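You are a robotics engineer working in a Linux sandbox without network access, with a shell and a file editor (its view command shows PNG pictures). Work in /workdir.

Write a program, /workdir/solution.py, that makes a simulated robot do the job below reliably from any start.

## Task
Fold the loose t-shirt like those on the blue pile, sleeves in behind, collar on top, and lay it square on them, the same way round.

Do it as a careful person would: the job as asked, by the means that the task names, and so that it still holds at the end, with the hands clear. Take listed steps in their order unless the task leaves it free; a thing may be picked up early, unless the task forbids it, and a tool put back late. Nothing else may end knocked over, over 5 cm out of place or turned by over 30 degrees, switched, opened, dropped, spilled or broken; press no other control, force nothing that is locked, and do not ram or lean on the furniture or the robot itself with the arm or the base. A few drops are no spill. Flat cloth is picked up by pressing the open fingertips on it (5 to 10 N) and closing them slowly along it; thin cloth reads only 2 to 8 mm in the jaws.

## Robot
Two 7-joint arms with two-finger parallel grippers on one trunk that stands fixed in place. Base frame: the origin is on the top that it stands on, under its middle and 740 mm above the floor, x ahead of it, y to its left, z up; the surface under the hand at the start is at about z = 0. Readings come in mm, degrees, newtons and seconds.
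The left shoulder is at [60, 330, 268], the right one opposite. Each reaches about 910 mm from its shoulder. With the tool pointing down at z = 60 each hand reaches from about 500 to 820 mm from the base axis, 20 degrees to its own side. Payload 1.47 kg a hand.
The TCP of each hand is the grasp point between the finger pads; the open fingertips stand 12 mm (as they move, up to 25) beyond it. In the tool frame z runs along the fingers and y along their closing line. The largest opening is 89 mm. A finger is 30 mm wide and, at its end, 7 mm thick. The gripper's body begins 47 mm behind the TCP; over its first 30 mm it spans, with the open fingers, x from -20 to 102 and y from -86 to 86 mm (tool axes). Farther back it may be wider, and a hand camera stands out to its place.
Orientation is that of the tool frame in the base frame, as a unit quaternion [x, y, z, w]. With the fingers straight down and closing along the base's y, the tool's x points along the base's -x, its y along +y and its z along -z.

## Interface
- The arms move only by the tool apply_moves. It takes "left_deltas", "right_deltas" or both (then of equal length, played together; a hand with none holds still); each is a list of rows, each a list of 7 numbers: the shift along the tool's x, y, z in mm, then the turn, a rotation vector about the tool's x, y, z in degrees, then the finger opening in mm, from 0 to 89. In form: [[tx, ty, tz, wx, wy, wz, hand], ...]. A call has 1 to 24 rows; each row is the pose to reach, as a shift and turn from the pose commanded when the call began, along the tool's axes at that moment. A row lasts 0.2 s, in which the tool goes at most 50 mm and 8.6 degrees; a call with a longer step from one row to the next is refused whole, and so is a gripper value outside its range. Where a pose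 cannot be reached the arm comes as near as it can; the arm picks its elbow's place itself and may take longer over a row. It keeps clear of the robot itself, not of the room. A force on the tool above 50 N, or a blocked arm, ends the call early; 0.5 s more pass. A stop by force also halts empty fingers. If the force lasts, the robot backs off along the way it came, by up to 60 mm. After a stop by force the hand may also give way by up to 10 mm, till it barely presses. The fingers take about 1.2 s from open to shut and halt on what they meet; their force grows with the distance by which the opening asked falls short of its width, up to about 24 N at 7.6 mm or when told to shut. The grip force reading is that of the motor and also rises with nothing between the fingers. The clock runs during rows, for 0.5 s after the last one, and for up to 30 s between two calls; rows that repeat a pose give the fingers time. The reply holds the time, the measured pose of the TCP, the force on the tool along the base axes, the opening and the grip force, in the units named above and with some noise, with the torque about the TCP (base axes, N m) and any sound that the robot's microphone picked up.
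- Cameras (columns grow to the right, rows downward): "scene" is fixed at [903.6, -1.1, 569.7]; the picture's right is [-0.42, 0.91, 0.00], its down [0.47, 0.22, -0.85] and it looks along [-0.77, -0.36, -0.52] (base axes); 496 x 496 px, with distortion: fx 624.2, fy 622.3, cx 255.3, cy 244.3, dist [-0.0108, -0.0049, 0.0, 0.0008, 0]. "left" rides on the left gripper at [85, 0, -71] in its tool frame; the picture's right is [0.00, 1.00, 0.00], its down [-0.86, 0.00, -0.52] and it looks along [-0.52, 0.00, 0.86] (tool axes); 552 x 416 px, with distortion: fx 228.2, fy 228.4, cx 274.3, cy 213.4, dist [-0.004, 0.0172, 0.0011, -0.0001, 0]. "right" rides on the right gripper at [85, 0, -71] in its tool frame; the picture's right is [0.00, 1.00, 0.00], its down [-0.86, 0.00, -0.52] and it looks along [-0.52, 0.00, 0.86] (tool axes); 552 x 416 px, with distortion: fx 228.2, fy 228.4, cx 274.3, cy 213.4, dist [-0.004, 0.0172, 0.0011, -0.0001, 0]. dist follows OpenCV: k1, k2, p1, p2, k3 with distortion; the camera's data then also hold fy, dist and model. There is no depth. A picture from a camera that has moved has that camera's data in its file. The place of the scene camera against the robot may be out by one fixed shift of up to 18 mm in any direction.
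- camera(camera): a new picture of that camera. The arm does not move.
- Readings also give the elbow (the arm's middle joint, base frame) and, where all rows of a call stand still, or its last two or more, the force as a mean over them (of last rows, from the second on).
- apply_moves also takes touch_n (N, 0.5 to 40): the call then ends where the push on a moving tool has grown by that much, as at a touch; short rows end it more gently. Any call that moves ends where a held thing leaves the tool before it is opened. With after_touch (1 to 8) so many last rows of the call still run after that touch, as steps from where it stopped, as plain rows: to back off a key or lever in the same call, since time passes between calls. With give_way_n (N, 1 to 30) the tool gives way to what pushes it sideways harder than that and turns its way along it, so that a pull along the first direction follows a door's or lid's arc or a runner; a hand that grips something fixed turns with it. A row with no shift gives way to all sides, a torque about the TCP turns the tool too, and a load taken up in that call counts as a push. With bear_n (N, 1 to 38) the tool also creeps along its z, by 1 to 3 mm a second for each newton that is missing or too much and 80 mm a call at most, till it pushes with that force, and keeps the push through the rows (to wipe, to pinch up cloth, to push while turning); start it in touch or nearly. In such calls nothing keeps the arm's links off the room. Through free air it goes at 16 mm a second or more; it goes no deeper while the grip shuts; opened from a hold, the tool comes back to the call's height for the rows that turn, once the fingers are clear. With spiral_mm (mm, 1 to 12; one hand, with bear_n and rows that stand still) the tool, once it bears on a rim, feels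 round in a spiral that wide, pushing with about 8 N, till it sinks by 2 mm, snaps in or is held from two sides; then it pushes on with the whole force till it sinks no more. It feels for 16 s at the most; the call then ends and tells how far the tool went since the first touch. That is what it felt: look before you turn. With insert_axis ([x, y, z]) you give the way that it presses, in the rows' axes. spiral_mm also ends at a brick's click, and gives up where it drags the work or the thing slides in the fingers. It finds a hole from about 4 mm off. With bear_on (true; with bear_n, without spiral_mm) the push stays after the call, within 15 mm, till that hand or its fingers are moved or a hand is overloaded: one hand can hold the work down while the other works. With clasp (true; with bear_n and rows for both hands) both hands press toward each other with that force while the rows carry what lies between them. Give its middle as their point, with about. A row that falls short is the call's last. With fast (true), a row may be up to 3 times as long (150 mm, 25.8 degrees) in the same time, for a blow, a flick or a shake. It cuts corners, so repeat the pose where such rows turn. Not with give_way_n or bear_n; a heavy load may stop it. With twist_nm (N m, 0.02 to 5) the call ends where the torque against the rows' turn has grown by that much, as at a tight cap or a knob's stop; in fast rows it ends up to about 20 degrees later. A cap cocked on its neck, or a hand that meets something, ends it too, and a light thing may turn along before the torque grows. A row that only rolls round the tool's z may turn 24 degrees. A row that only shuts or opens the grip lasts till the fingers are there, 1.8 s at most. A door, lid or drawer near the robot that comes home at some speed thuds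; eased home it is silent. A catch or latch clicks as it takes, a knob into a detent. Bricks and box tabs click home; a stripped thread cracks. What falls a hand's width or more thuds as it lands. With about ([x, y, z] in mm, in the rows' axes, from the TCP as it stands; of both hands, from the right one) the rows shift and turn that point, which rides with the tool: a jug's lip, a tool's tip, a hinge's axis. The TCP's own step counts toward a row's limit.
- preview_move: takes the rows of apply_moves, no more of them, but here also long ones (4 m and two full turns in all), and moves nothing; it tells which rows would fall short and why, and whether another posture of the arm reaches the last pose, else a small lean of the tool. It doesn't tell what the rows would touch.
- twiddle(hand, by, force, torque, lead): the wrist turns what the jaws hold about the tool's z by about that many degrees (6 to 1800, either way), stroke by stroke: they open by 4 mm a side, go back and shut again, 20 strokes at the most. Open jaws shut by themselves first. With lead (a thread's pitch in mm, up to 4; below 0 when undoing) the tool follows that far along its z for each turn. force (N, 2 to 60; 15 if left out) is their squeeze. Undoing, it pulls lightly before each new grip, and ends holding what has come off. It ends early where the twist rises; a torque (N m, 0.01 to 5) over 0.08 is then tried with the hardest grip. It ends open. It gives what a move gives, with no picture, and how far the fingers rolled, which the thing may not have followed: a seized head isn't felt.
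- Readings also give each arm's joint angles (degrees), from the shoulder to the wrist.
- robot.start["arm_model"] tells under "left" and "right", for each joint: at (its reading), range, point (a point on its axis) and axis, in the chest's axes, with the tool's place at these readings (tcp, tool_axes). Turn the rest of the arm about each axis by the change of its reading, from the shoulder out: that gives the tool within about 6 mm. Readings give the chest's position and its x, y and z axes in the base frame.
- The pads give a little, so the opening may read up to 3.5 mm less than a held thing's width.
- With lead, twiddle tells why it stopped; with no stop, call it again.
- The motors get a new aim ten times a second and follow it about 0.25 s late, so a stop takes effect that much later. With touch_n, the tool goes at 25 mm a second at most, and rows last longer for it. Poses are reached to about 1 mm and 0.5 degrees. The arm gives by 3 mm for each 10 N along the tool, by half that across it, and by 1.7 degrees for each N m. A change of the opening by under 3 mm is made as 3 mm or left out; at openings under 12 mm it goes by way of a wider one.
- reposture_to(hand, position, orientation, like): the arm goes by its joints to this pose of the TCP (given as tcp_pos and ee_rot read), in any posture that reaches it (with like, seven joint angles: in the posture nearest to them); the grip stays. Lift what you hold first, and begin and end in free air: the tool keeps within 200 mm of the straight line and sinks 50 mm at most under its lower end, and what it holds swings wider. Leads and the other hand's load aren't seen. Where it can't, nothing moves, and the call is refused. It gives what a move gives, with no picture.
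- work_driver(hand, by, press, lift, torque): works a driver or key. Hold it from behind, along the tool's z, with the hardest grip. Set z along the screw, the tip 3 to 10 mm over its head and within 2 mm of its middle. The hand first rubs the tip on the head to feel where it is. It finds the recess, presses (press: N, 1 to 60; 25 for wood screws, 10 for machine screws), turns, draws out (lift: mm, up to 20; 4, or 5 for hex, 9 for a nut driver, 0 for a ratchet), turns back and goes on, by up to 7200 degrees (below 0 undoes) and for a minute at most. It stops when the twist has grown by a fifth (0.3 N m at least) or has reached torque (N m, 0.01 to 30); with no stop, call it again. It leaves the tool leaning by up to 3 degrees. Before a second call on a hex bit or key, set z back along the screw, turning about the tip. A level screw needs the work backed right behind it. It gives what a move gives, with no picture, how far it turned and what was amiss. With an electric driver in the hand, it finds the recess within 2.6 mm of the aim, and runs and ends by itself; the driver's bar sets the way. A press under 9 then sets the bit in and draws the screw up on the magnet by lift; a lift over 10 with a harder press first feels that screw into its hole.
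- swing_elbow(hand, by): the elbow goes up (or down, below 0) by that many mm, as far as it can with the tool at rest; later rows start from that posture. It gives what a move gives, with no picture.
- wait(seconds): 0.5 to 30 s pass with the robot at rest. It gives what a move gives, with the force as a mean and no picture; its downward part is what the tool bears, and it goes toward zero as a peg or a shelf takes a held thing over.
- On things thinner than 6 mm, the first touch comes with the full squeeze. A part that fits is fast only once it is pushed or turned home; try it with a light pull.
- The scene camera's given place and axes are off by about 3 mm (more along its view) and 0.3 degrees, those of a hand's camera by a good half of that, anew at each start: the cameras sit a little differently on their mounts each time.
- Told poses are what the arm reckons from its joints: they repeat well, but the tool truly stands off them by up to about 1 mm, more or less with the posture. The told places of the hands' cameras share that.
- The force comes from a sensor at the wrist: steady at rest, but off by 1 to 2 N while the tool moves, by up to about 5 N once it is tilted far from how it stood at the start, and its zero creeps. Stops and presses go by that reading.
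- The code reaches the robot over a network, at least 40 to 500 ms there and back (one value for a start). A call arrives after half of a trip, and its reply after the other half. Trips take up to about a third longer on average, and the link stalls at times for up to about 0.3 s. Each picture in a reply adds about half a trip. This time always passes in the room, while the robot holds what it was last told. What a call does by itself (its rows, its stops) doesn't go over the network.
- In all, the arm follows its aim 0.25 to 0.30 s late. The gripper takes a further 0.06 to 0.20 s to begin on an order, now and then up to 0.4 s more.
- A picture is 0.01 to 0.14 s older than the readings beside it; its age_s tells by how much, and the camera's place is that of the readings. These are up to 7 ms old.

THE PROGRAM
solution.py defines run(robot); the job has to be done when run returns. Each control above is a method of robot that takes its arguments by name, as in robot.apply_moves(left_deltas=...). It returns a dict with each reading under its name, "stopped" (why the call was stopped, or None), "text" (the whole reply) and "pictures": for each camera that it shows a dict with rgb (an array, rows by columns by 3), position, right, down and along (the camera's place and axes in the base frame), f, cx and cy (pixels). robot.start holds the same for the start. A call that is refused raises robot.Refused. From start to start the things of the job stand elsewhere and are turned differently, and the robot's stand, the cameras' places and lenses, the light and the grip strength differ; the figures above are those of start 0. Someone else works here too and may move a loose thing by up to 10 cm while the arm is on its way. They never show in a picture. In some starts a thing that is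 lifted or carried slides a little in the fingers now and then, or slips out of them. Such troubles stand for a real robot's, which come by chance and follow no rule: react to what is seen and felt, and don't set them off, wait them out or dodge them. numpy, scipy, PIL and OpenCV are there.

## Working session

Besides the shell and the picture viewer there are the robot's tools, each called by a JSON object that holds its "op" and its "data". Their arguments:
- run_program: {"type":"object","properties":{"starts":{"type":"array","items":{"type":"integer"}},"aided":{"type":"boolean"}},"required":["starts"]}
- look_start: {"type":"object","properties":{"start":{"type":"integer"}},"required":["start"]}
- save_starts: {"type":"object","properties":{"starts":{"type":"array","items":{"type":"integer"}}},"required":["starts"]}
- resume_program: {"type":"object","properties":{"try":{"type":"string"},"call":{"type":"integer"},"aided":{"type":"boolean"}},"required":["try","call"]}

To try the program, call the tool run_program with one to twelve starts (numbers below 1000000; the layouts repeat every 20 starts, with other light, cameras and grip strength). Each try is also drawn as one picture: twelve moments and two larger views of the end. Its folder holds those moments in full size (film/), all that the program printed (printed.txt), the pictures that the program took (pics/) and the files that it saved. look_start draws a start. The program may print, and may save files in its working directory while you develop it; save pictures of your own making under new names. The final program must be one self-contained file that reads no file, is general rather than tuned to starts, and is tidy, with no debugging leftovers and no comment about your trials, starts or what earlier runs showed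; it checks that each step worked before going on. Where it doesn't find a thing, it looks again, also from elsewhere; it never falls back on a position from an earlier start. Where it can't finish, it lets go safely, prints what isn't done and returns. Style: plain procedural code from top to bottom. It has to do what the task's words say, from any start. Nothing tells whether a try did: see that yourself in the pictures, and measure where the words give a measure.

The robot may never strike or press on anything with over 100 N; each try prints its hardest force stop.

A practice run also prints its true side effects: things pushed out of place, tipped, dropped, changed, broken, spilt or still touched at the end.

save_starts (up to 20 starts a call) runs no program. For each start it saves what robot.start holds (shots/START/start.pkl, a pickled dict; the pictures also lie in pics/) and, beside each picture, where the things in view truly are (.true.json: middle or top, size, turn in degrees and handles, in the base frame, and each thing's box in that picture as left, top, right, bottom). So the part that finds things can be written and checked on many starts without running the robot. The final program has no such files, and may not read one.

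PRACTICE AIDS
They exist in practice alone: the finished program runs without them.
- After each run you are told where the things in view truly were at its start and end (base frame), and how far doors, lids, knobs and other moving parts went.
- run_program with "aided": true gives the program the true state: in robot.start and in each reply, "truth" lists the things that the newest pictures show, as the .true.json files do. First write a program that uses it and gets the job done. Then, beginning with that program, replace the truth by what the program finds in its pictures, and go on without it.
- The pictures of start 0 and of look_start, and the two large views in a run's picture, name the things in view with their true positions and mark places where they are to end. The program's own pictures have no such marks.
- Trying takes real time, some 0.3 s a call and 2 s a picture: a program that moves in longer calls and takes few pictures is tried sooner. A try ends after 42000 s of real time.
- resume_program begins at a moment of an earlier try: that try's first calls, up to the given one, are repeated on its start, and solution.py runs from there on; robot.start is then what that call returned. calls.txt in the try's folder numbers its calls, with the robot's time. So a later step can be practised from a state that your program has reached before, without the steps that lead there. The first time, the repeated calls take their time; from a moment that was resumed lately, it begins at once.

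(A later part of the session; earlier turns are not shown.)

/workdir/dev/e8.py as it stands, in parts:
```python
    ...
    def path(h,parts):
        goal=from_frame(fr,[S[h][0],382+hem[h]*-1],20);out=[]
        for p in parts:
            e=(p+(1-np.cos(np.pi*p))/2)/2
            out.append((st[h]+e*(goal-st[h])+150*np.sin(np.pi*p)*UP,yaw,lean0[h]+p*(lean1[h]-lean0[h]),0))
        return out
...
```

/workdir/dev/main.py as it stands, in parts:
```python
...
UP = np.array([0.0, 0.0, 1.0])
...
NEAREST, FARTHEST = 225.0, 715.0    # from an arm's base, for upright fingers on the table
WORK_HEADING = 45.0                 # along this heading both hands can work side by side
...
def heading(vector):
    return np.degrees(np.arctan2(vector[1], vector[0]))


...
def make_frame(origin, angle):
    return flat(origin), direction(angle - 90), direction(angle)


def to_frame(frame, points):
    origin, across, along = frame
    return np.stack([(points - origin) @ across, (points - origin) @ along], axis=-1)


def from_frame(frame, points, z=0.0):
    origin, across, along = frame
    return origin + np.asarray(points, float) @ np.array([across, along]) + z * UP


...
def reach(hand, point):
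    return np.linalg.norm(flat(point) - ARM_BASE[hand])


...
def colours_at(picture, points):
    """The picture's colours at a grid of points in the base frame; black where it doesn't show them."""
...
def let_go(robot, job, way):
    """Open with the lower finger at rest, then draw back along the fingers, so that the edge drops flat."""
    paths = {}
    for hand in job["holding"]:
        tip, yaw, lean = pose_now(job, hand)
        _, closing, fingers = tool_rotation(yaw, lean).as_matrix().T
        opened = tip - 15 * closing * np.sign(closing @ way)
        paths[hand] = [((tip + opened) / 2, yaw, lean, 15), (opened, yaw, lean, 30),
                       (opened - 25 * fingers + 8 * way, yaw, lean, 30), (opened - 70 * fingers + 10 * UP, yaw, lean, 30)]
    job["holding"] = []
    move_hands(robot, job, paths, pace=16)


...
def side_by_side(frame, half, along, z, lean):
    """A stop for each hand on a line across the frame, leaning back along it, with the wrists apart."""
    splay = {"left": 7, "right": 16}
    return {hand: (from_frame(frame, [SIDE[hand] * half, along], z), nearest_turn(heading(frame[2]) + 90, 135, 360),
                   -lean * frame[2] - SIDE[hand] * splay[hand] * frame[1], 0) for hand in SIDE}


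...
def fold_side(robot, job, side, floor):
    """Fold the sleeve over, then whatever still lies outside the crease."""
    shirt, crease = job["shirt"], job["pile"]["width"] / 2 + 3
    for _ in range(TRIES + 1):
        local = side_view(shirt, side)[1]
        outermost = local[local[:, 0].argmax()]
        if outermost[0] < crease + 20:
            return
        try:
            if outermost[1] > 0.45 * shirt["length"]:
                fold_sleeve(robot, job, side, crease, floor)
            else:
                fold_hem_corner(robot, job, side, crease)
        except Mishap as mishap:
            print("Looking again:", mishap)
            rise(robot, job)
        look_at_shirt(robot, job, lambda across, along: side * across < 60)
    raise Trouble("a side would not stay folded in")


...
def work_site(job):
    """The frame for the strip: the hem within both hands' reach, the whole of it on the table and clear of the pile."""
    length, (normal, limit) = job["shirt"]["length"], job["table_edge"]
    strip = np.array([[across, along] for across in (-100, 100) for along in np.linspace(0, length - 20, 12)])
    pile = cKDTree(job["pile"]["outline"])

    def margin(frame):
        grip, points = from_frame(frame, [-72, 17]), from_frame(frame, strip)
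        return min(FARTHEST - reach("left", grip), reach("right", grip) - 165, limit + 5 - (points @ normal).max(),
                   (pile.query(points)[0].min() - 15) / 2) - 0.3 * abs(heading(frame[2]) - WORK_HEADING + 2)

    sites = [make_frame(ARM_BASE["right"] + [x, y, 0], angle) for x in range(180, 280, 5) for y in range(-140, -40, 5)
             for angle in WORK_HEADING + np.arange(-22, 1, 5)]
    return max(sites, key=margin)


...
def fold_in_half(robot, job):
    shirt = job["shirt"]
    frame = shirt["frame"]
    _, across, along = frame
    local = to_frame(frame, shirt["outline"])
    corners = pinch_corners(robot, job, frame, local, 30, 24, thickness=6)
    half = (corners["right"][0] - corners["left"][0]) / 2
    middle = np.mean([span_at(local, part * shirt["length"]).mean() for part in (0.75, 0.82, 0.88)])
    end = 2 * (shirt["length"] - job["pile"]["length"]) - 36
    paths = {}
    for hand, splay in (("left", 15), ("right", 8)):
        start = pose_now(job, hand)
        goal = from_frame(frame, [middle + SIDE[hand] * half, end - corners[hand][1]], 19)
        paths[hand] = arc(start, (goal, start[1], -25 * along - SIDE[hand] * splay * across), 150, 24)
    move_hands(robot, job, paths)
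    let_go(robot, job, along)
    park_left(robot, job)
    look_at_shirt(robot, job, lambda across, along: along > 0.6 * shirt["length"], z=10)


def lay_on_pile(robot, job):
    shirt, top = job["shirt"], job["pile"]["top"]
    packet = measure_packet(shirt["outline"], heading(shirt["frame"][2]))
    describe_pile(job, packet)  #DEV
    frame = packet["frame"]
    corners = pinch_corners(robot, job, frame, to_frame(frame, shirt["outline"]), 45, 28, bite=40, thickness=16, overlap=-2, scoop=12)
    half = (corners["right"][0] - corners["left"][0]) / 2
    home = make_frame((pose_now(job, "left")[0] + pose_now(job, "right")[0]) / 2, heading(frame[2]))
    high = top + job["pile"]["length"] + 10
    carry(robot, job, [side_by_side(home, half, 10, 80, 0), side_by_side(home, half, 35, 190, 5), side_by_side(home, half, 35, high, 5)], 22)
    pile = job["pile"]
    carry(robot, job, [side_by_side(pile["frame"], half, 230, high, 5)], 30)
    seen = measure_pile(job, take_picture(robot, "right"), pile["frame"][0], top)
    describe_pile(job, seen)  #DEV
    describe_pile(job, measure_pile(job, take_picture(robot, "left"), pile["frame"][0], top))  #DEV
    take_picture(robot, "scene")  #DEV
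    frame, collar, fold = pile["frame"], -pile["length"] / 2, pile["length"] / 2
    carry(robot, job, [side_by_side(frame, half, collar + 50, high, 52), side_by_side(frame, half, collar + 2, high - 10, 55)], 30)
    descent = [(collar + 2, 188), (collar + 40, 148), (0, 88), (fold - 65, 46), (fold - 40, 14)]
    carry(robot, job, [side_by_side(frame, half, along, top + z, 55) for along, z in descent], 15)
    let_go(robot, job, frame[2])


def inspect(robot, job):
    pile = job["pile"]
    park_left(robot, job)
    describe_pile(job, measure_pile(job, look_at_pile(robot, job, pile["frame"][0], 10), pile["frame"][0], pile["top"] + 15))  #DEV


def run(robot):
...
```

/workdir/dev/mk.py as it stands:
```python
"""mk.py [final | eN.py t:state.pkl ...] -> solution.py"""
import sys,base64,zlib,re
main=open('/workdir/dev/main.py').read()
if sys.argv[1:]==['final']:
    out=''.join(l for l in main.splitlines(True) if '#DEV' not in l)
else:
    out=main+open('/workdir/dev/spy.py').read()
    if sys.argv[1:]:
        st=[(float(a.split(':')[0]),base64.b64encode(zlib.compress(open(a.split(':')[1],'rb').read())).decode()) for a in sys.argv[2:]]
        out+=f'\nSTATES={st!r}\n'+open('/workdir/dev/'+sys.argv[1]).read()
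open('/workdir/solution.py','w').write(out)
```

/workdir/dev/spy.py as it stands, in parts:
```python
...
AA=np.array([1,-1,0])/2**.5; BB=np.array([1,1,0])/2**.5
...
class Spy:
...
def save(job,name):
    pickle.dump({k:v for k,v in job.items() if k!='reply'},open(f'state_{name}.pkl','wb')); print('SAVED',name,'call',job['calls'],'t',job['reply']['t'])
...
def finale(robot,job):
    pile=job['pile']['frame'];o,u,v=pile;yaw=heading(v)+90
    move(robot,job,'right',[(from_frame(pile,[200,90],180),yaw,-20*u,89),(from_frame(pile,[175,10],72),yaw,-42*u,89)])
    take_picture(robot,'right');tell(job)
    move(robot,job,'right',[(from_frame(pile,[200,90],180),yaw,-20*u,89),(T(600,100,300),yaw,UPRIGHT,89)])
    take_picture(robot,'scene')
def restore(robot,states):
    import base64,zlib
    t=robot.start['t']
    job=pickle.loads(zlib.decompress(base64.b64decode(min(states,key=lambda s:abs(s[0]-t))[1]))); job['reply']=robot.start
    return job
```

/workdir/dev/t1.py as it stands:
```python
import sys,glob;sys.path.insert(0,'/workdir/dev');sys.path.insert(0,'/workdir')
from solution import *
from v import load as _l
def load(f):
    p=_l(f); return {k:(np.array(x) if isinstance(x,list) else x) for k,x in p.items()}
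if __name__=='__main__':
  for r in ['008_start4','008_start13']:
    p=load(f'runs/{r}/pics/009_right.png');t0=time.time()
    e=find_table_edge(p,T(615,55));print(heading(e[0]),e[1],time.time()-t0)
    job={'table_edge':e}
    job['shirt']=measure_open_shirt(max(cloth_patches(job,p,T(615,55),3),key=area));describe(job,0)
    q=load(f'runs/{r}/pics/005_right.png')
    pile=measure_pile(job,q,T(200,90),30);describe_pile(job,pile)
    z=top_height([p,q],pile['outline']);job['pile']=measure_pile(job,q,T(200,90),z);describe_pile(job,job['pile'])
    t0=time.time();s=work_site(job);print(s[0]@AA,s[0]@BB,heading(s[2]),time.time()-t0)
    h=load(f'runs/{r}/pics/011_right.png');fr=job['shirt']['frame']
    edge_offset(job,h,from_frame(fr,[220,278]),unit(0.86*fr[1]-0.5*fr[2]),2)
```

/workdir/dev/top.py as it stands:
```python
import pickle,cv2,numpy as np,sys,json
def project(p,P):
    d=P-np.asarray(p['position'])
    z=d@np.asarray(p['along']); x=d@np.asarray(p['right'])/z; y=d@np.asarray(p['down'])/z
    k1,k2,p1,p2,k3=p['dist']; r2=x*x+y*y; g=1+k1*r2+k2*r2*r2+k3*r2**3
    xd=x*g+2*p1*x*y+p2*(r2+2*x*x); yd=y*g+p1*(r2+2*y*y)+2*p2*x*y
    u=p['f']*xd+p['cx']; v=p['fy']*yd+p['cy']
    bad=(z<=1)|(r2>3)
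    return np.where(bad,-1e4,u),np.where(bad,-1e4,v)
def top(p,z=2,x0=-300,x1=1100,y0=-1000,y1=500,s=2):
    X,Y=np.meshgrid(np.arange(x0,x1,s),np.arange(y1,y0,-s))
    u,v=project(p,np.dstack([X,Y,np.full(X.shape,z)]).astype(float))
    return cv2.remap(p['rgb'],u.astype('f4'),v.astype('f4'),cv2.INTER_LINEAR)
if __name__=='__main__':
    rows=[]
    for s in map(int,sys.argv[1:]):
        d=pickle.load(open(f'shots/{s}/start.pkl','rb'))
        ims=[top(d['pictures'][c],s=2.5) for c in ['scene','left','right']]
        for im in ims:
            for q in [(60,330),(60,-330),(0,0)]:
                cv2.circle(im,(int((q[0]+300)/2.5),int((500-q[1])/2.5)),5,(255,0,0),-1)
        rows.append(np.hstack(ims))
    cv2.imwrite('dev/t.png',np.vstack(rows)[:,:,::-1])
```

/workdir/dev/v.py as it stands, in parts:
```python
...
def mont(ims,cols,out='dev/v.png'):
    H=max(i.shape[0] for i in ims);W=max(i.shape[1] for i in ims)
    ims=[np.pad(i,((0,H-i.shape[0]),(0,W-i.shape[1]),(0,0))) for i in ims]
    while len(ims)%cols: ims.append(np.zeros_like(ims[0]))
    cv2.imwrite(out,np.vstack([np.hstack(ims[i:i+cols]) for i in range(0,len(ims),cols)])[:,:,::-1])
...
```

```bash
cd /workdir; ls dev; cat dev/ls.sh; for f in $(ls -t dev/e*.py | head -4); do echo "=== $f"; cat $f; done; cat dev/kin.py
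```

```text
core.py
devlib.py
e1.py
e10.py
e11.py
e12.py
e2.py
e3.py
e4.py
e5.py
e6.py
e7.py
e8.py
e9.py
kin.py
lib.py
ls.sh
m0.png
m1.png
m2.png
m3.png
m4.png
main.py
meas.py
mk.py
mont.py
side.py
spy.py
t.png
t1.py
top.py
v.png
v.py
v1.png
v2.png
w.py
for d in /workdir/runs/$1*; do echo -n "$(basename $d): "; ls $d/pics/*.png | xargs -n1 basename | sed 's/.png//;s/_right/r/;s/_scene/s/;s/_left/l/' | tr '\n' ' '; echo; done
=== dev/e12.py
def run(robot):
    t0=time.time()
    job=restore(robot,STATES)
    p=job['pile'];pile=make_frame(np.array(p['centre']),p['yaw']-90);o,u,v=pile
    yaw=heading(v)+90
    def pat(x,y,f,op=40):
        move(robot,job,[(from_frame(pile,[x,y],95),yaw,-8*v,op),(from_frame(pile,[x,y],66),yaw,-8*v,op)],tag='over')
        move(robot,job,[(from_frame(pile,[x,y],30),yaw,-8*v,op)],pace=5,touch_n=f,tag='touch')
        move(robot,job,[(tip_now(job)+45*UP,yaw,-8*v,op)],tag='up')
    move(robot,job,[(from_frame(pile,[170,20],150),yaw,-20*u,40)],tag='shut')
    pat(80,-45,6)
    profile(robot,job,pile,'one')
    move(robot,job,[(from_frame(pile,[170,20],150),yaw,-20*u,40)],tag='shut')
    pat(80,-25,12);pat(80,35,12);pat(80,-60,12)
    profile(robot,job,pile,'more')
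    print(time.time()-t0)
=== dev/e11.py
def run(robot):
    t0=time.time()
    job=restore(robot,STATES)
    half=67.8
    side={'left':-1,'right':1};out={'left':6,'right':17}
    def both(fr,y,z,lean):
        o,u,v=fr
        return {h:(from_frame(fr,[side[h]*half,y],z),heading(v)+90,-lean*v-side[h]*out[h]*u,0) for h in side}
    def go(*stops,**k):
        move_hands(robot,job,{h:[s[h] for s in stops] for h in side},**k)
    p=job['pile'];pile=make_frame(np.array(p['centre']),p['yaw']-90);o,u,v=pile
    go(both(pile,-112,230,58),both(pile,-75,190,58),both(pile,0,130,58),both(pile,50,88,60),both(pile,82,56,60),pace=16,tag='lay')
    take_picture(robot,'right')
    release_both(robot,job,pile[2])
    move(robot,job,[(T(100,400,300),135,UPRIGHT,32)],hand='left',tag='Laway')
    profile(robot,job,pile,'released');take_picture(robot,'scene')
    for x,y in [(0,100),(0,-10)]:
        yaw=heading(v)+180 
        for xx in ([45,-45] if y>0 else [0]):
            move(robot,job,[(from_frame(pile,[xx,y+(0 if y>0 else 10)],100),yaw,-35*v,60)],tag='over')
            move(robot,job,[(from_frame(pile,[xx,y+(0 if y>0 else 10)],35),yaw,-35*v,60)],pace=5,touch_n=8,tag='touch')
            move(robot,job,[(tip_now(job)+55*UP,yaw,-35*v,60)],tag='up')
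        profile(robot,job,pile,f'pat{y}');take_picture(robot,'scene')
    print(time.time()-t0)
=== dev/e10.py
def run(robot):
    t0=time.time()
    job=restore(robot,STATES);shirt=job['shirt']
    fr=shirt['frame'];o,u,v=fr;yaw=heading(v)+90
    L=to_frame(fr,shirt['outline']); row=L[np.abs(L[:,1]-260)<3,0]
    us={'right':row.max()-28,'left':row.min()+28}
    fold={h:L[(np.abs(L[:,0]-x)<10)&(L[:,1]<300),1].mean() for h,x in us.items()}
    print(us,fold)
    bite=40
    job['reply']=robot.reposture_to(hand='left',position=T(250,280,280).tolist(),orientation=tool_rotation(135,UPRIGHT).as_quat().tolist(),like=[35,0,0,110,0,85,5])
    pinch(robot,job,from_frame(fr,[us['right'],fold['right']]),-v,yaw,bite,18,overlap=-2,scoop=12)
    move(robot,job,[(tip_now(job)+8*UP,yaw,-12*u+6*v,0),(tip_now(job)+10*UP,yaw,-28*u,0)],tag='room')
    pinch(robot,job,from_frame(fr,[us['left'],fold['left']]),-v,yaw,bite,18,overlap=-2,hand='left',scoop=12)
    save(job,'held2')
    take_picture(robot,'scene')
    half=(us['right']-us['left'])/2
    side={'left':-1,'right':1};out={'left':6,'right':17}
    def both(fr,y,z,lean):
        o,u,v=fr
        return {h:(from_frame(fr,[side[h]*half,y],z),heading(v)+90,-lean*v-side[h]*out[h]*u,0) for h in side}
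    def go(*stops,**k):
        move_hands(robot,job,{h:[s[h] for s in stops] for h in side},**k)
    def snaps():
        take_picture(robot,'scene');take_picture(robot,'right');take_picture(robot,'left')
    home=make_frame((tip_now(job)+tip_now(job,'left'))/2,heading(v))
    p=job['pile'];pile=make_frame(np.array(p['centre']),p['yaw']-90)
    go(both(home,10,80,5),both(home,50,190,20),both(home,60,275,35),pace=22,tag='lift');snaps()
    go(both(pile,-60,280,55),both(pile,-112,270,58),pace=30,tag='over');snaps()
    go(both(pile,-112,230,58),both(pile,-75,190,56),pace=14,tag='lay');snaps()
    go(both(pile,0,130,48),both(pile,50,88,42),both(pile,80,60,40),pace=14,tag='lay');snaps()
    release_both(robot,job,pile[2])
    move(robot,job,[(T(100,400,300),135,UPRIGHT,32)],hand='left',tag='Laway')
    move(robot,job,[(T(215,130,300),150,-20*direction(150),89)],tag='pile')
    take_picture(robot,'right');take_picture(robot,'scene')
    save(job,'laid')
    print(time.time()-t0)
=== dev/e9.py
def run(robot):
    t0=time.time()
    job={'reply':robot.start}
    move(robot,job,[(np.array([430.,330,330]),60,UPRIGHT,89)],hand='left',tag='park')
    job['reply']=robot.reposture_to(hand='right',position=T(615,150,420).tolist(),orientation=tool_rotation(225,12*BB).as_quat().tolist(),like=[-3,-3,0,95,8,82,-48])
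    side={'left':-1,'right':1};out={'left':14,'right':9}
    def both(fr,y,z,lean,x=68):
        o,u,v=fr
        return {h:(from_frame(fr,[side[h]*x,y],z),heading(v)+90,-lean*v-side[h]*out[h]*u,0) for h in side}
    def go(*stops,tag=''):
        move_hands(robot,job,{h:[s[h] for s in stops] for h in side},tag=tag)
        for h in side:
            e=np.linalg.norm(tip_now(job,h)-stops[-1][h][0])
            if e>4: print('   SHORT',h,e,[l for l in job['reply']['text'].split('\n') if 'hand ' in l or 'row' in l])
    home=make_frame(T(500,105),44)
    move(robot,job,[(both(home,20,40,0)['right'])],tag='R')
    for a,b,hd in [(219,35,40),(197,102,23),(194,88,67),(190,156,52)]:
        print('=====',a,b,hd)
        job['reply']=robot.reposture_to(hand='left',position=T(330,200,250).tolist(),orientation=tool_rotation(135,UPRIGHT).as_quat().tolist(),like=[45,15,0,100,0,85,5])
        move(robot,job,[(both(home,20,40,0)['left'])],hand='left',tag='L')
        pile=make_frame(T(a,b),hd)
        go(both(home,60,290,30),tag='lift')
        go(both(pile,-20,300,60),tag='over')
        go(both(pile,-115,285,68),tag='edge')
        take_picture(robot,'scene')
        go(both(pile,-95,240,68),both(pile,-40,190,62),tag='lay')
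        go(both(pile,40,120,50),both(pile,95,70,35),tag='lay')
        take_picture(robot,'scene')
        go(both(pile,140,170,35),tag='off')
        move_hands(robot,job,{'right':[both(home,20,170,0)['right'],both(home,20,40,0)['right']],'left':[(T(150,300,250),135,UPRIGHT,0)]*2},tag='back')
    print(time.time()-t0)
import pickle,numpy as np
from scipy.spatial.transform import Rotation as Rot
from scipy.optimize import least_squares
exec(open('/workdir/dev/lib.py').read())
M=pickle.load(open('/workdir/shots/0/start.pkl','rb'))['arm_model']
def fk(h,q):
    m=M[h]; R=np.eye(3); t=np.zeros(3); pts=[]
    for p,a,q0,qi in zip(m['point'],m['axis'],m['at'],q):
        p=np.array(p); pts.append(R@p+t+[0,0,268])
        Ri=Rot.from_rotvec(unit(np.array(a))*np.radians(qi-q0)).as_matrix()
        t=R@(p-Ri@p)+t; R=R@Ri
    return R@np.array(m['tcp'])+t+[0,0,268], Rot.from_matrix(R@np.array(m['tool_axes']).T), pts
def ik(h,p,R,q0):
    lo,hi=np.array(M[h]['range']).T
    def f(q):
        P,Q,_=fk(h,q); return np.r_[P-p,(Q*R.inv()).as_rotvec()*300,q[2]*0.02]
    r=least_squares(f,np.clip(q0,lo+1,hi-1),bounds=(lo,hi)); return r.x,np.linalg.norm(r.fun[:6])
def rep(h,p,R,q0=None):
    az=hd(p-np.array([60,-330 if h=='right' else 330,0]))
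    best=None
    for j7 in (-120,0,120):
        q,e=ik(h,p,R,[az if h=='right' else -az,10,0,100,0,70,j7])
        if best is None or e<best[1]-0.5: best=(q,e)
    q,e=best; el=fk(h,q)[2][3]
    print(np.round(q),'err',round(e,1),'elbow a,b,z',round(el@AA),round(el@BB),round(el[2]))
if __name__=='__main__':
    print(fk('right',[40.4,-38.6,-43.4,130.8,-19.1,72.0,-41.0])[2][3]@BB)
    for a,b,z,y,t in [(520,110,430,225,17),(600,130,430,225,17),(600,160,430,225,10),(560,160,400,225,12),(190,150,330,135,20),(190,180,300,225,20),(190,-30,300,135,0),(190,-60,300,135,0),(190,207,80,135,0),(450,-180,25,225,0),(616,-180,25,135,0)]:
        print(a,b,z,y,t,end=': ');rep('right',T(a,b,z),down(y,t,y+180))
    print('tilted');rep('right',T(616,250,25),down(135,35,225));rep('right',T(190,207,70),down(135,40,225));rep('right',T(190,-30,300),down(135,0,225))
    print('left')
    for a,b,z,y,t in [(120,92,330,315,25),(190,160,330,225,25),(190,-30,300,315,0),(190,-30,300,135,0),(190,207,70,135,0)]:
        print(a,b,z,y,t,end=': ');rep('left',T(a,b,z),down(y,t,y+180))
```

```bash
cd /workdir; cat > dev/t2.py <<'E'
from t1 import *
from v import mont
ims=[]
for r,s in [('008_start4',4),('008_start13',13)]:
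    import json
    tr=[t for t in json.load(open(glob.glob(f'shots/{s}/pics/*scene*.true.json')[0]))['things'] if 'folded' in t['name']]
    q=load(f'runs/{r}/pics/005_right.png');print(q['position']@AA,q['position']@BB,q['position'][2],tr)
    t=tr[0];fr=make_frame(np.array(t['centre']),t['yaw']-90)
    x,y=np.meshgrid(np.arange(-150,150,.5),np.arange(150,-150,-.5))
    im=colours_at(q,from_frame(fr,np.dstack([x,y]),31)).astype('u1')
    im=np.ascontiguousarray((255*(im/255.)**0.7).astype('u1'))
    cv2.rectangle(im,(300-189,300-229),(300+189,300+229),(255,0,0),1)
    ims.append(im)
mont(ims,2)
E
cd dev; python3 -c "
import os;os.chdir('/workdir');import sys;sys.path.insert(0,'dev');exec(open('dev/t2.py').read())"
```

```text
261.2052449703106 142.83556979968256 417.9 [{'name': 'folded blue t-shirt', 'centre': [204.0, -79.0, 31.0], 'size': [189.0, 229.0, 21.0], 'yaw': 145.0, 'tilt': 0, 'foot_top_z': [21.0, 42.0], 'box': [261, 199, 383, 252]}, {'name': 'folded blue t-shirt', 'centre': [195.0, -89.0, 10.0], 'size': [189.0, 229.0, 21.0], 'yaw': 143.0, 'tilt': 0, 'foot_top_z': [-2.0, 22.0], 'box': [257, 215, 376, 261]}]
261.134534292192 140.92638149047892 418.8 [{'name': 'folded blue t-shirt', 'centre': [175.0, -93.0, 31.0], 'size': [189.0, 229.0, 21.0], 'yaw': 134.0, 'tilt': 0, 'foot_top_z': [21.0, 42.0], 'box': [161, 115, 318, 202]}, {'name': 'folded blue t-shirt', 'centre': [161.0, -94.0, 10.0], 'size': [189.0, 229.0, 21.0], 'yaw': 131.0, 'tilt': 0, 'foot_top_z': [-2.0, 22.0], 'box': [158, 138, 306, 211]}]
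```

View /workdir/dev/v.png

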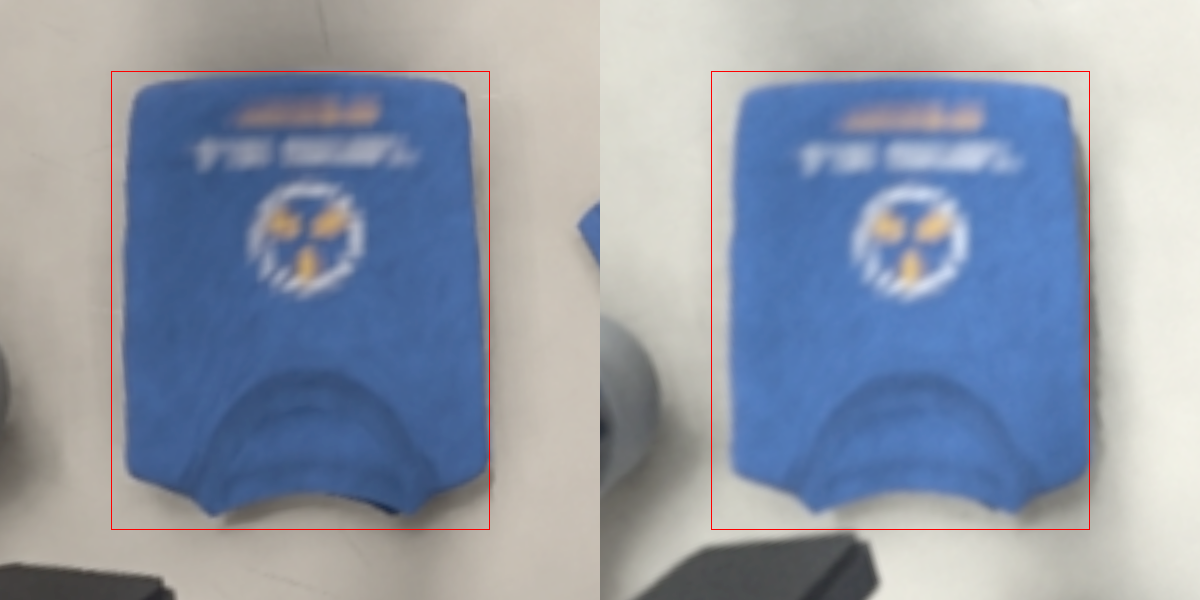

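```bash
cd /workdir; python3 - <<'E'
s=open('dev/main.py').read()
s=s.replace('job["pile"]["width"] / 2 + 3','job["pile"]["width"] / 2 + 8')
s=s.replace('end = 2 * (shirt["length"] - job["pile"]["length"]) - 36','end = 2 * (shirt["length"] - job["pile"]["length"]) - 44')
s=s.replace('high = top + job["pile"]["length"] + 10','high = top + job["pile"]["length"] + 22')
s=s.replace('descent = [(collar + 2, 188), (collar + 40, 148), (0, 88), (fold - 65, 46), (fold - 40, 14)]','descent = [(collar, 194), (collar + 36, 154), (0, 94), (fold - 61, 52), (fold - 36, 20)]')
s=s.replace('side_by_side(frame, half, collar + 2, high - 10, 55)','side_by_side(frame, half, collar, high - 10, 55)')
s=s.replace('''        return min(FARTHEST - reach("left", grip), reach("right", grip) - 165, limit + 5 - (points @ normal).max(),
                   (pile.query(points)[0].min() - 15) / 2) - 0.3 * abs(heading(frame[2]) - WORK_HEADING + 2)
''','''        return min(FARTHEST - reach("left", grip), reach("right", grip) - 165, limit + 5 - (points @ normal).max(),
                   (pile.query(points)[0].min() - 15) / 2) - 2 * abs(heading(frame[2]) - WORK_HEADING + 2)
''').replace('for angle in WORK_HEADING + np.arange(-22, 1, 5)]','for angle in WORK_HEADING + np.arange(-22, 1, 5)]')
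open('dev/main.py','w').write(s)
E
python3 dev/mk.py; python3 dev/t1.py
```

```text
45.15520721569107 332.5655900354994 0.0586695671081543
## o=(638,-150) hd=53.0 fit=0.0 v=-1..448 top=None 15:-165/164 65:-165/164 115:-165/165 165:-165/165 215:-165/164 265:-215/215 315:-246/246 365:-223/223 415:-126/125
## packet (200.8,91.1) hd=56.6 178x222 fill=0.93 top=30 edge=45.2,332.6
## packet (201.5,91.7) hd=56.6 176x219 fill=0.93 top=35.0 edge=45.2,332.6
484.368145112785 -102.53048327204938 43.0 0.10658502578735352
  edge offset 3.0 bare 0
45.08745515905205 332.4407795769399 0.028204917907714844
## o=(587,-219) hd=37.0 fit=0.0 v=-2..443 top=None 15:-162/163 65:-162/163 115:-163/163 165:-163/163 215:-163/163 265:-215/215 315:-248/246 365:-212/215 415:-115/115
## packet (193.2,59.9) hd=45.3 177x219 fill=0.93 top=30 edge=45.1,332.4
## packet (194.0,61.0) hd=45.1 175x215 fill=0.93 top=35.0 edge=45.1,332.4
487.90367901871775 -98.99494936611664 43.0 0.10334897041320801
  edge offset 7.5 bare 0
```

{"op": "run_program", "data": {"starts": [4,19], "aided": true}}

```text
start 4: the program crashed; ended at 146 s after 67 calls; force stops 0; side effects: none; picture: runs/015_start4/film.png
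truly, at the start (base frame, mm): blue t-shirt middle [484.0, -372.0, 2.0], its own corners (two of the hem, then the upper outer ends) [[477.0, -657.0, 2.0], [211.0, -456.0, 2.0], [352.0, -128.0, 3.0], [754.0, -433.0, 3.0]], the middle of its top edge [606.0, -210.0, 2.0], 100% lying open; folded blue t-shirt middle [204.0, -79.0, 31.0], turned 145.0 degrees; folded blue t-shirt middle [195.0, -89.0, 10.0], turned 143.0 degrees
truly, at the end (base frame, mm): blue t-shirt middle [511.0, -188.0, 11.0], its own corners (two of the hem, then the upper outer ends) [[636.0, -150.0, 27.0], [575.0, -72.0, -1.0], [558.0, -210.0, 10.0], [487.0, -141.0, 9.0]], the middle of its top edge [580.0, -122.0, 2.0], 27% lying open; folded blue t-shirt middle [204.0, -79.0, 31.0], turned 145.0 degrees; folded blue t-shirt middle [195.0, -89.0, 10.0], turned 143.0 degrees
.6 r (564,-79,11.4) Fz=0.4 w=32.4 gf=0.0 q=[20, -8, -47, 161, -14, 25, 32] eb=-212  
 58 pinch         t=115.9 r (566,-79,5.5) Fz=2.6 w=32.4 gf=0.1 q=[22, -6, -48, 161, -11, 23, 30] eb=-202 stopped in row 4 (right hand): the force on the tool changed by as muc 
 59 pinch         t=122.7 r (566,-65,4.9) Fz=6.4 w=7.2 gf=10.0 q=[24, -4, -47, 160, -8, 22, 30] eb=-191  
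 60 pinch_corners t=126.2 r (565,-64,11.7) Fz=3.6 w=6.7 gf=9.7 q=[16, 20, -43, 133, 24, 63, -1] eb=-90  
 60 pinch_corners t=126.2 l (400,-3,130.7) Fz=0.1 w=39.6 gf=0.1 q=[52, 44, 30, 70, -22, 71, 35] eb=223  
 61 pinch         t=128.2 l (419,-87,52.4) Fz=-0.1 w=31.7 gf=0.1 q=[65, 64, 26, 46, -24, 73, 38] eb=158  
  edge offset -2.0 bare 0
 63 pinch         t=130.2 l (418,-83,9.8) Fz=0.1 w=31.7 gf=0.1 q=[64, 66, 25, 49, -25, 69, 39] eb=159  
 64 pinch         t=131.6 l (419,-85,4.0) Fz=1.2 w=31.7 gf=0.4 q=[65, 67, 25, 48, -25, 68, 39] eb=157 stopped in row 4 (left hand): the force on the tool changed by as much 
 65 pinch         t=138.5 l (419,-72,3.5) Fz=7.2 w=6.0 gf=8.2 q=[62, 65, 25, 54, -25, 66, 38] eb=170  
 66 fold_in_half  t=144.1 l (425,316,16.2) Fz=0.5 w=4.1 gf=25.7 q=[-1, 46, 40, 103, 1, 32, -20] eb=425  
 66 fold_in_half  t=144.1 r (571,312,18.7) Fz=1.2 w=6.5 gf=8.5 q=[28, 66, -27, 48, 18, 95, 54] eb=76  
 67 let_go        t=146.1 r (577,321,72.6) Fz=0.4 w=29.5 gf=0.0 q=[21, 73, -22, 23, 15, 111, 57] eb=71  right hand out of reach, approached as far as the arm can: row 7 (row 7: the arm is stretched; short by 14.0 mm and 0.0 degrees)
 67 let_go        t=146.1 l (410,329,81.0) Fz=-0.8 w=30.0 gf=0.1 q=[-7, 37, 45, 106, 4, 38, -20] eb=417  right hand out of reach, approached as far as the arm can: row 7 (row 7: the arm is stretched; short by 14.0 mm and 0.0 degrees)
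Traceback (most recent call last):
  File "solution.py", line 677, in run
    fold_in_half(robot, job)
    ~~~~~~~~~~~~^^^^^^^^^^^^
  File "solution.py", line 630, in fold_in_half
    let_go(robot, job, along)
    ~~~~~~^^^^^^^^^^^^^^^^^^^
  File "solution.py", line 461, in let_go
    move_hands(robot, job, paths, pace=16)
    ~~~~~~~~~~^^^^^^^^^^^^^^^^^^^^^^^^^^^^
  File "solution.py", line 147, in move_hands
    raise Mishap("a hand did not get to its place")
<run_path>.Mishap: a hand did not get to its place

start 19: the program crashed; ended at 174 s after 81 calls; force stops 0; side effects: none; picture: runs/015_start19/film.png
truly, at the start (base frame, mm): blue t-shirt middle [448.0, -438.0, 2.0], its own corners (two of the hem, then the upper outer ends) [[360.0, -710.0, 2.0], [163.0, -441.0, 2.0], [391.0, -167.0, 3.0], [690.0, -574.0, 3.0]], the middle of its top edge [612.0, -318.0, 2.0], 100% lying open; folded blue t-shirt middle [180.0, -130.0, 31.0], turned 130.0 degrees; folded blue t-shirt middle [164.0, -127.0, 10.0], turned 128.0 degrees
truly, at the end (base frame, mm): blue t-shirt middle [508.0, -193.0, 11.0], its own corners (two of the hem, then the upper outer ends) [[631.0, -146.0, 17.0], [551.0, -80.0, 10.0], [545.0, -199.0, 18.0], [502.0, -141.0, 6.0]], the middle of its top edge [581.0, -120.0, 2.0], 27% lying open; folded blue t-shirt middle [180.0, -130.0, 31.0], turned 130.0 degrees; folded blue t-shirt middle [164.0, -127.0, 10.0], turned 128.0 degrees
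t=146.6 r (563,-84,11.5) Fz=0.4 w=31.7 gf=0.2 q=[12, -8, -39, 162, -11, 25, 31] eb=-207  
 72 pinch         t=148.0 r (564,-84,4.8) Fz=2.6 w=31.7 gf=0.4 q=[13, -6, -40, 162, -9, 23, 29] eb=-199 stopped in row 4 (right hand): the force on the tool changed by as muc 
 73 pinch         t=150.8 r (566,-70,4.7) Fz=6.7 w=3.9 gf=27.9 q=[14, -4, -38, 161, -7, 22, 30] eb=-192  
 74 pinch_corners t=154.2 r (564,-70,12.0) Fz=2.3 w=3.6 gf=28.4 q=[9, 18, -37, 134, 21, 61, 2] eb=-106  
 74 pinch_corners t=154.2 l (404,0,130.0) Fz=0.6 w=40.0 gf=0.1 q=[52, 45, 28, 69, -20, 71, 33] eb=220  
 75 pinch         t=156.2 l (421,-85,51.9) Fz=-0.3 w=32.0 gf=0.0 q=[66, 65, 24, 44, -23, 74, 36] eb=154  
  edge offset 0.0 bare 0
 77 pinch         t=158.1 l (421,-85,10.4) Fz=0.8 w=32.0 gf=0.1 q=[65, 67, 24, 48, -23, 69, 37] eb=156  
 78 pinch         t=159.4 l (421,-85,6.6) Fz=2.0 w=32.0 gf=0.4 q=[66, 67, 23, 47, -24, 68, 37] eb=154 stopped in row 4 (left hand): the force on the tool changed by as much 
 79 pinch         t=166.2 l (422,-73,5.9) Fz=7.0 w=4.4 gf=3.5 q=[64, 66, 24, 50, -23, 67, 36] eb=163  
 80 fold_in_half  t=171.9 l (431,320,13.4) Fz=0.6 w=2.3 gf=27.9 q=[0, 47, 38, 101, 3, 33, -22] eb=423  
 80 fold_in_half  t=171.9 r (575,314,18.3) Fz=0.3 w=3.6 gf=27.7 q=[24, 67, -19, 44, 12, 96, 58] eb=73  
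 81 let_go        t=173.8 r (580,321,64.1) Fz=0.0 w=29.6 gf=0.1 q=[20, 74, -17, 23, 11, 109, 60] eb=69  right hand out of reach, approached as far as the arm can: row 6 (row 6: the arm is stretched; short by 9.0 mm and 0.0 degrees)
 81 let_go        t=173.8 l (420,330,66.5) Fz=0.3 w=29.6 gf=0.1 q=[-4, 40, 42, 103, 5, 39, -23] eb=419  right hand out of reach, approached as far as the arm can: row 6 (row 6: the arm is stretched; short by 9.0 mm and 0.0 degrees)
Traceback (most recent call last):
  File "solution.py", line 677, in run
    fold_in_half(robot, job)
    ~~~~~~~~~~~~^^^^^^^^^^^^
  File "solution.py", line 630, in fold_in_half
    let_go(robot, job, along)
    ~~~~~~^^^^^^^^^^^^^^^^^^^
  File "solution.py", line 461, in let_go
    move_hands(robot, job, paths, pace=16)
    ~~~~~~~~~~^^^^^^^^^^^^^^^^^^^^^^^^^^^^
  File "solution.py", line 147, in move_hands
    raise Mishap("a hand did not get to its place")
<run_path>.Mishap: a hand did not get to its place
```

```bash
cd /workdir; for r in 015_start4 015_start19; do echo == $r; grep -E '^##|SAVED|site|poor|Looking|REFUSED|edge offset|stretched|short' runs/$r/printed.txt | cut -c1-260; done; sh dev/ls.sh 015
```

```text
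== 015_start4
## o=(638,-150) hd=53.0 fit=0.0 v=-1..448 top=8.0 15:-165/164 65:-165/164 115:-165/164 165:-165/164 215:-165/164 265:-215/215 315:-247/246 365:-222/223 415:-124/125
## packet (202.1,91.7) hd=56.2 176x218 fill=0.93 top=34.0 edge=45.2,331.9 true pile (200.1,88.4) hd=55.0
  edge offset 2.0 bare 0
## o=(641,-148) hd=52.7 fit=0.7 v=-8..446 top=20.0 15:-164/96 65:-165/93 115:-165/90 165:-165/88 215:-165/87 265:-216/85 315:-246/88 365:-221/91 415:-124/94
  edge offset 3.5 bare 0
## o=(641,-147) hd=52.8 fit=1.1 v=-7..444 top=32.0 15:-111/94 65:-142/92 115:-106/90 165:-92/89 215:-92/89 265:-92/87 315:-92/88 365:-91/90 415:-97/91
  edge offset 3.5 bare 0
## o=(649,-151) hd=54.3 fit=0.6 v=-12..445 top=35.0 15:-97/94 65:-97/92 115:-98/90 165:-97/89 215:-97/89 265:-96/86 315:-95/89 365:-92/90 415:-96/92
SAVED strip call 40 t 75.5
## o=(651,-152) hd=54.8 fit=0.9 v=-9..444 top=28.0 15:-98/95 65:-98/93 115:-98/91 165:-98/90 215:-97/90 265:-97/88 315:-96/89 365:-96/91 415:-93/93
site 484.368145112785 -102.53048327204938 43.0
## o=(491,-102) hd=44.2 fit=2.1 v=-12..431 top=28.0 15:-96/98 65:-97/93 115:-100/91 165:-100/87 215:-100/86 265:-98/86 315:-95/91 365:-93/94 415:-87/86
SAVED slid call 54 t 109.5
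  edge offset -9.0 bare 0
  edge offset -2.0 bare 0
 67 let_go        t=146.1 r (577,321,72.6) Fz=0.4 w=29.5 gf=0.0 q=[21, 73, -22, 23, 15, 111, 57] eb=71  right hand out of reach, approached as far as the arm can: row 7 (row 7: the arm is stretched; short by 14.0 mm and 0.0 degrees)
 67 let_go        t=146.1 l (410,329,81.0) Fz=-0.8 w=30.0 gf=0.1 q=[-7, 37, 45, 106, 4, 38, -20] eb=417  right hand out of reach, approached as far as the arm can: row 7 (row 7: the arm is stretched; short by 14.0 mm and 0.0 degrees)
== 015_start19
## o=(592,-222) hd=36.0 fit=0.0 v=-1..451 top=8.0 15:-165/167 65:-165/167 115:-165/166 165:-166/166 215:-166/166 265:-216/216 315:-248/246 365:-227/229 415:-132/133
## packet (221.9,39.2) hd=41.0 177x219 fill=0.93 top=37.0 edge=45.0,335.5 true pile (219.2,35.4) hd=40.0
  edge offset 1.0 bare 0
## o=(595,-220) hd=36.0 fit=0.7 v=-8..450 top=23.0 15:-164/102 65:-165/97 115:-166/93 165:-166/90 215:-166/90 265:-216/88 315:-248/89 365:-224/92 415:-131/93
  edge offset 4.5 bare 0
## o=(593,-219) hd=35.7 fit=1.4 v=-8..446 top=34.0 15:-101/99 65:-150/96 115:-119/94 165:-90/92 215:-90/91 265:-91/89 315:-94/89 365:-95/91 415:-93/93
  edge offset 3.5 bare 0
## o=(602,-226) hd=37.7 fit=0.5 v=-9..447 top=33.0 15:-117/98 65:-94/96 115:-99/93 165:-99/92 215:-99/91 265:-99/90 315:-98/90 365:-97/90 415:-94/92
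  edge offset 9.5 bare 0
## o=(606,-230) hd=38.7 fit=0.6 v=-9..448 top=32.0 15:-86/99 65:-90/96 115:-94/93 165:-96/91 215:-98/91 265:-98/89 315:-98/89 365:-96/90 415:-95/92
SAVED strip call 54 t 104.7
## o=(607,-229) hd=38.9 fit=1.1 v=-6..447 top=31.0 15:-90/100 65:-93/97 115:-96/94 165:-98/92 215:-99/91 265:-99/90 315:-99/90 365:-98/91 415:-94/93
site 484.368145112785 -102.53048327204938 43.0
## o=(485,-104) hd=42.7 fit=1.3 v=-4..437 top=31.0 15:-88/102 65:-93/98 115:-96/94 165:-100/92 215:-100/89 265:-99/88 315:-98/91 365:-95/96 415:-90/89
SAVED slid call 68 t 140.7
  edge offset -7.0 bare 0
  edge offset 0.0 bare 0
 81 let_go        t=173.8 r (580,321,64.1) Fz=0.0 w=29.6 gf=0.1 q=[20, 74, -17, 23, 11, 109, 60] eb=69  right hand out of reach, approached as far as the arm can: row 6 (row 6: the arm is stretched; short by 9.0 mm and 0.0 degrees)
 81 let_go        t=173.8 l (420,330,66.5) Fz=0.3 w=29.6 gf=0.1 q=[-4, 40, 42, 103, 5, 39, -23] eb=419  right hand out of reach, approached as far as the arm can: row 6 (row 6: the arm is stretched; short by 9.0 mm and 0.0 degrees)
015_start19: 000l 000r 000s 005r 007r 010r 012r 015r 017r 020r 029r 030s 032r 041r 042s 044r 054r 055s 057r 067r 068s 076r 077s 084r 085s 087r 094l 
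015_start4: 000l 000r 000s 005r 007r 010r 012r 015r 024r 025s 027r 037r 038s 040r 050r 051s 061r 062s 069r 070s 072r 080l 
```

```bash
cd /workdir; sed -n '52,57p' runs/015_start4/calls.txt | cut -c1-150; sed -n '66,70p' runs/015_start19/calls.txt | cut -c1-150; ls runs/015_start4 runs/015_start4/film; python3 dev/w.py 015_4:z050 z061 z069 015_19:z067 z076 z084 cols=3 s=0.85
```

```text
52 109.5 s apply_moves
53 109.5 s camera
54 110.0 s camera
55 113.4 s apply_moves
56 113.5 s camera
57 114.6 s apply_moves
66 140.7 s apply_moves
67 140.8 s camera
68 141.3 s camera
69 145.5 s apply_moves
70 145.6 s camera
runs/015_start4:
calls.txt
film
film.png
pics
printed.txt
solution.py
state_slid.pkl
state_strip.pkl

runs/015_start4/film:
00_0s.png
01_13s.png
02_33s.png
03_42s.png
04_56s.png
05_68s.png
06_81s.png
07_92s.png
08_105s.png
09_116s.png
10_138s.png
11_146s.png
```

View /workdir/dev/v.png

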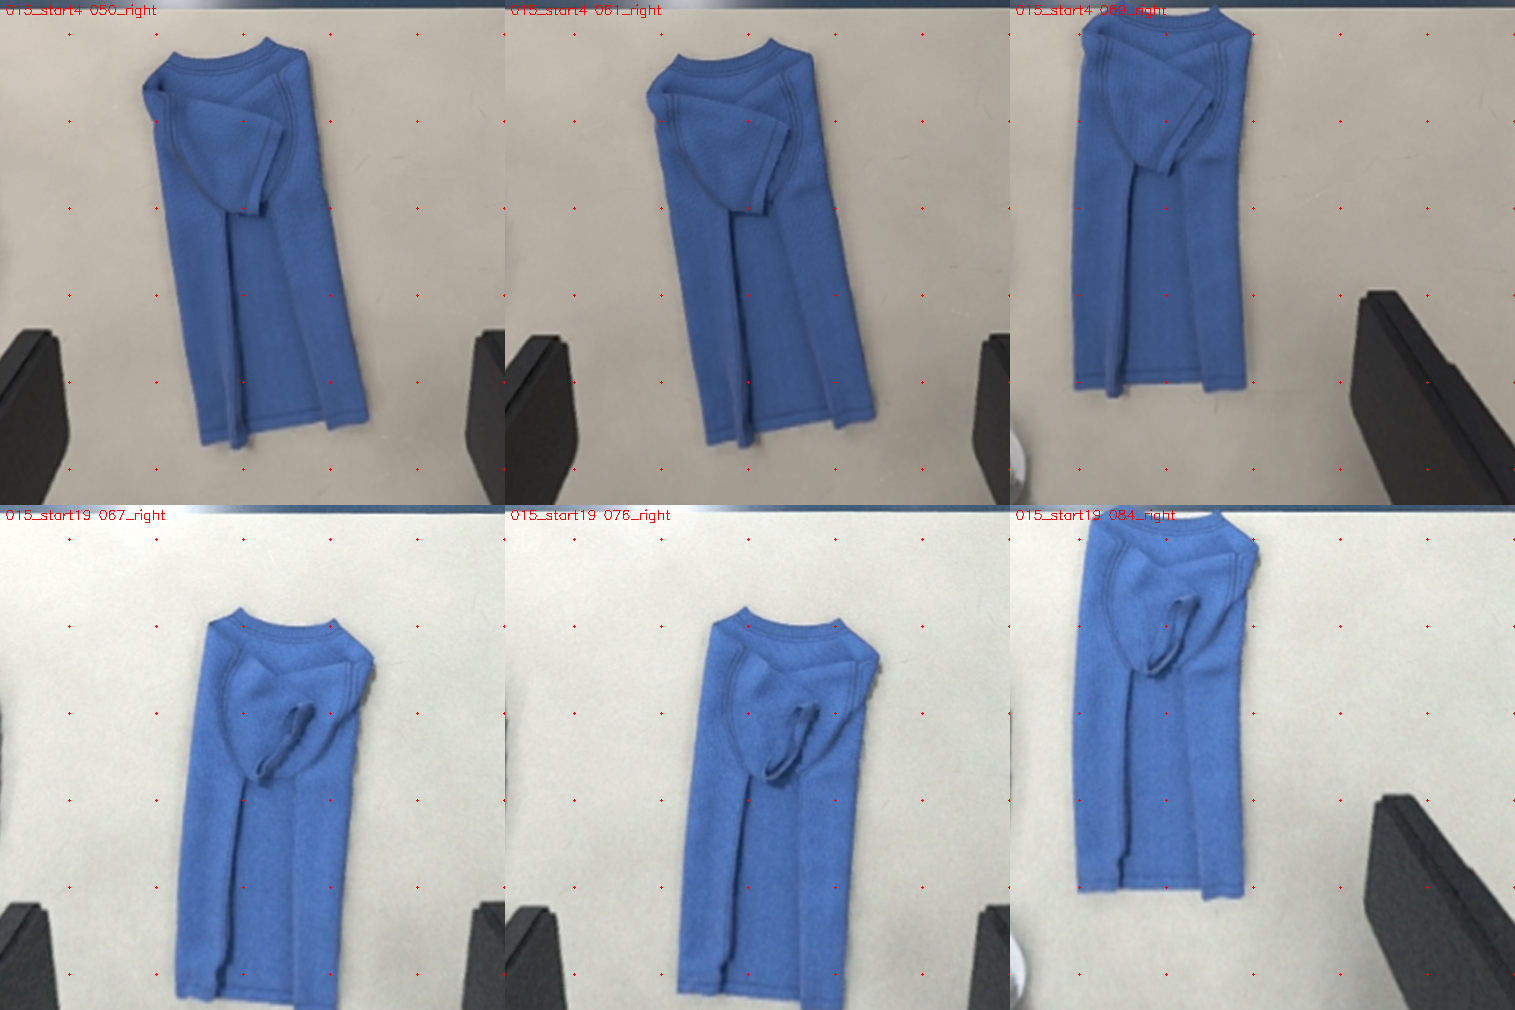

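```bash
cd /workdir; python3 - <<'E'
s=open('dev/main.py').read()
s=s.replace('''    end = 2 * (shirt["length"] - job["pile"]["length"]) - 44
''','''    end = min(2 * (shirt["length"] - job["pile"]["length"]), shirt["length"] - 26)
''').replace('end - corners[hand][1]], 19)','end - to_frame(frame, start[0])[1]], 19)')
s=s.replace('(opened - 70 * fingers + 10 * UP, yaw, lean, 30)]','(opened - 70 * fingers + 10 * UP, yaw, lean + 6 * way, 30)]')
open('dev/main.py','w').write(s)
open('dev/e13.py','w').write('''def run(robot):
    job=restore(robot,STATES);robot=Spy(robot,job)
    fold_in_half(robot, job)
    save(job, "half")
    lay_on_pile(robot, job)
    inspect(robot, job)
    finale(robot, job)
''')
E
python3 dev/mk.py e13.py 110:runs/015_start4/state_slid.pkl 141:runs/015_start19/state_slid.pkl
```

```text
(no output)
```

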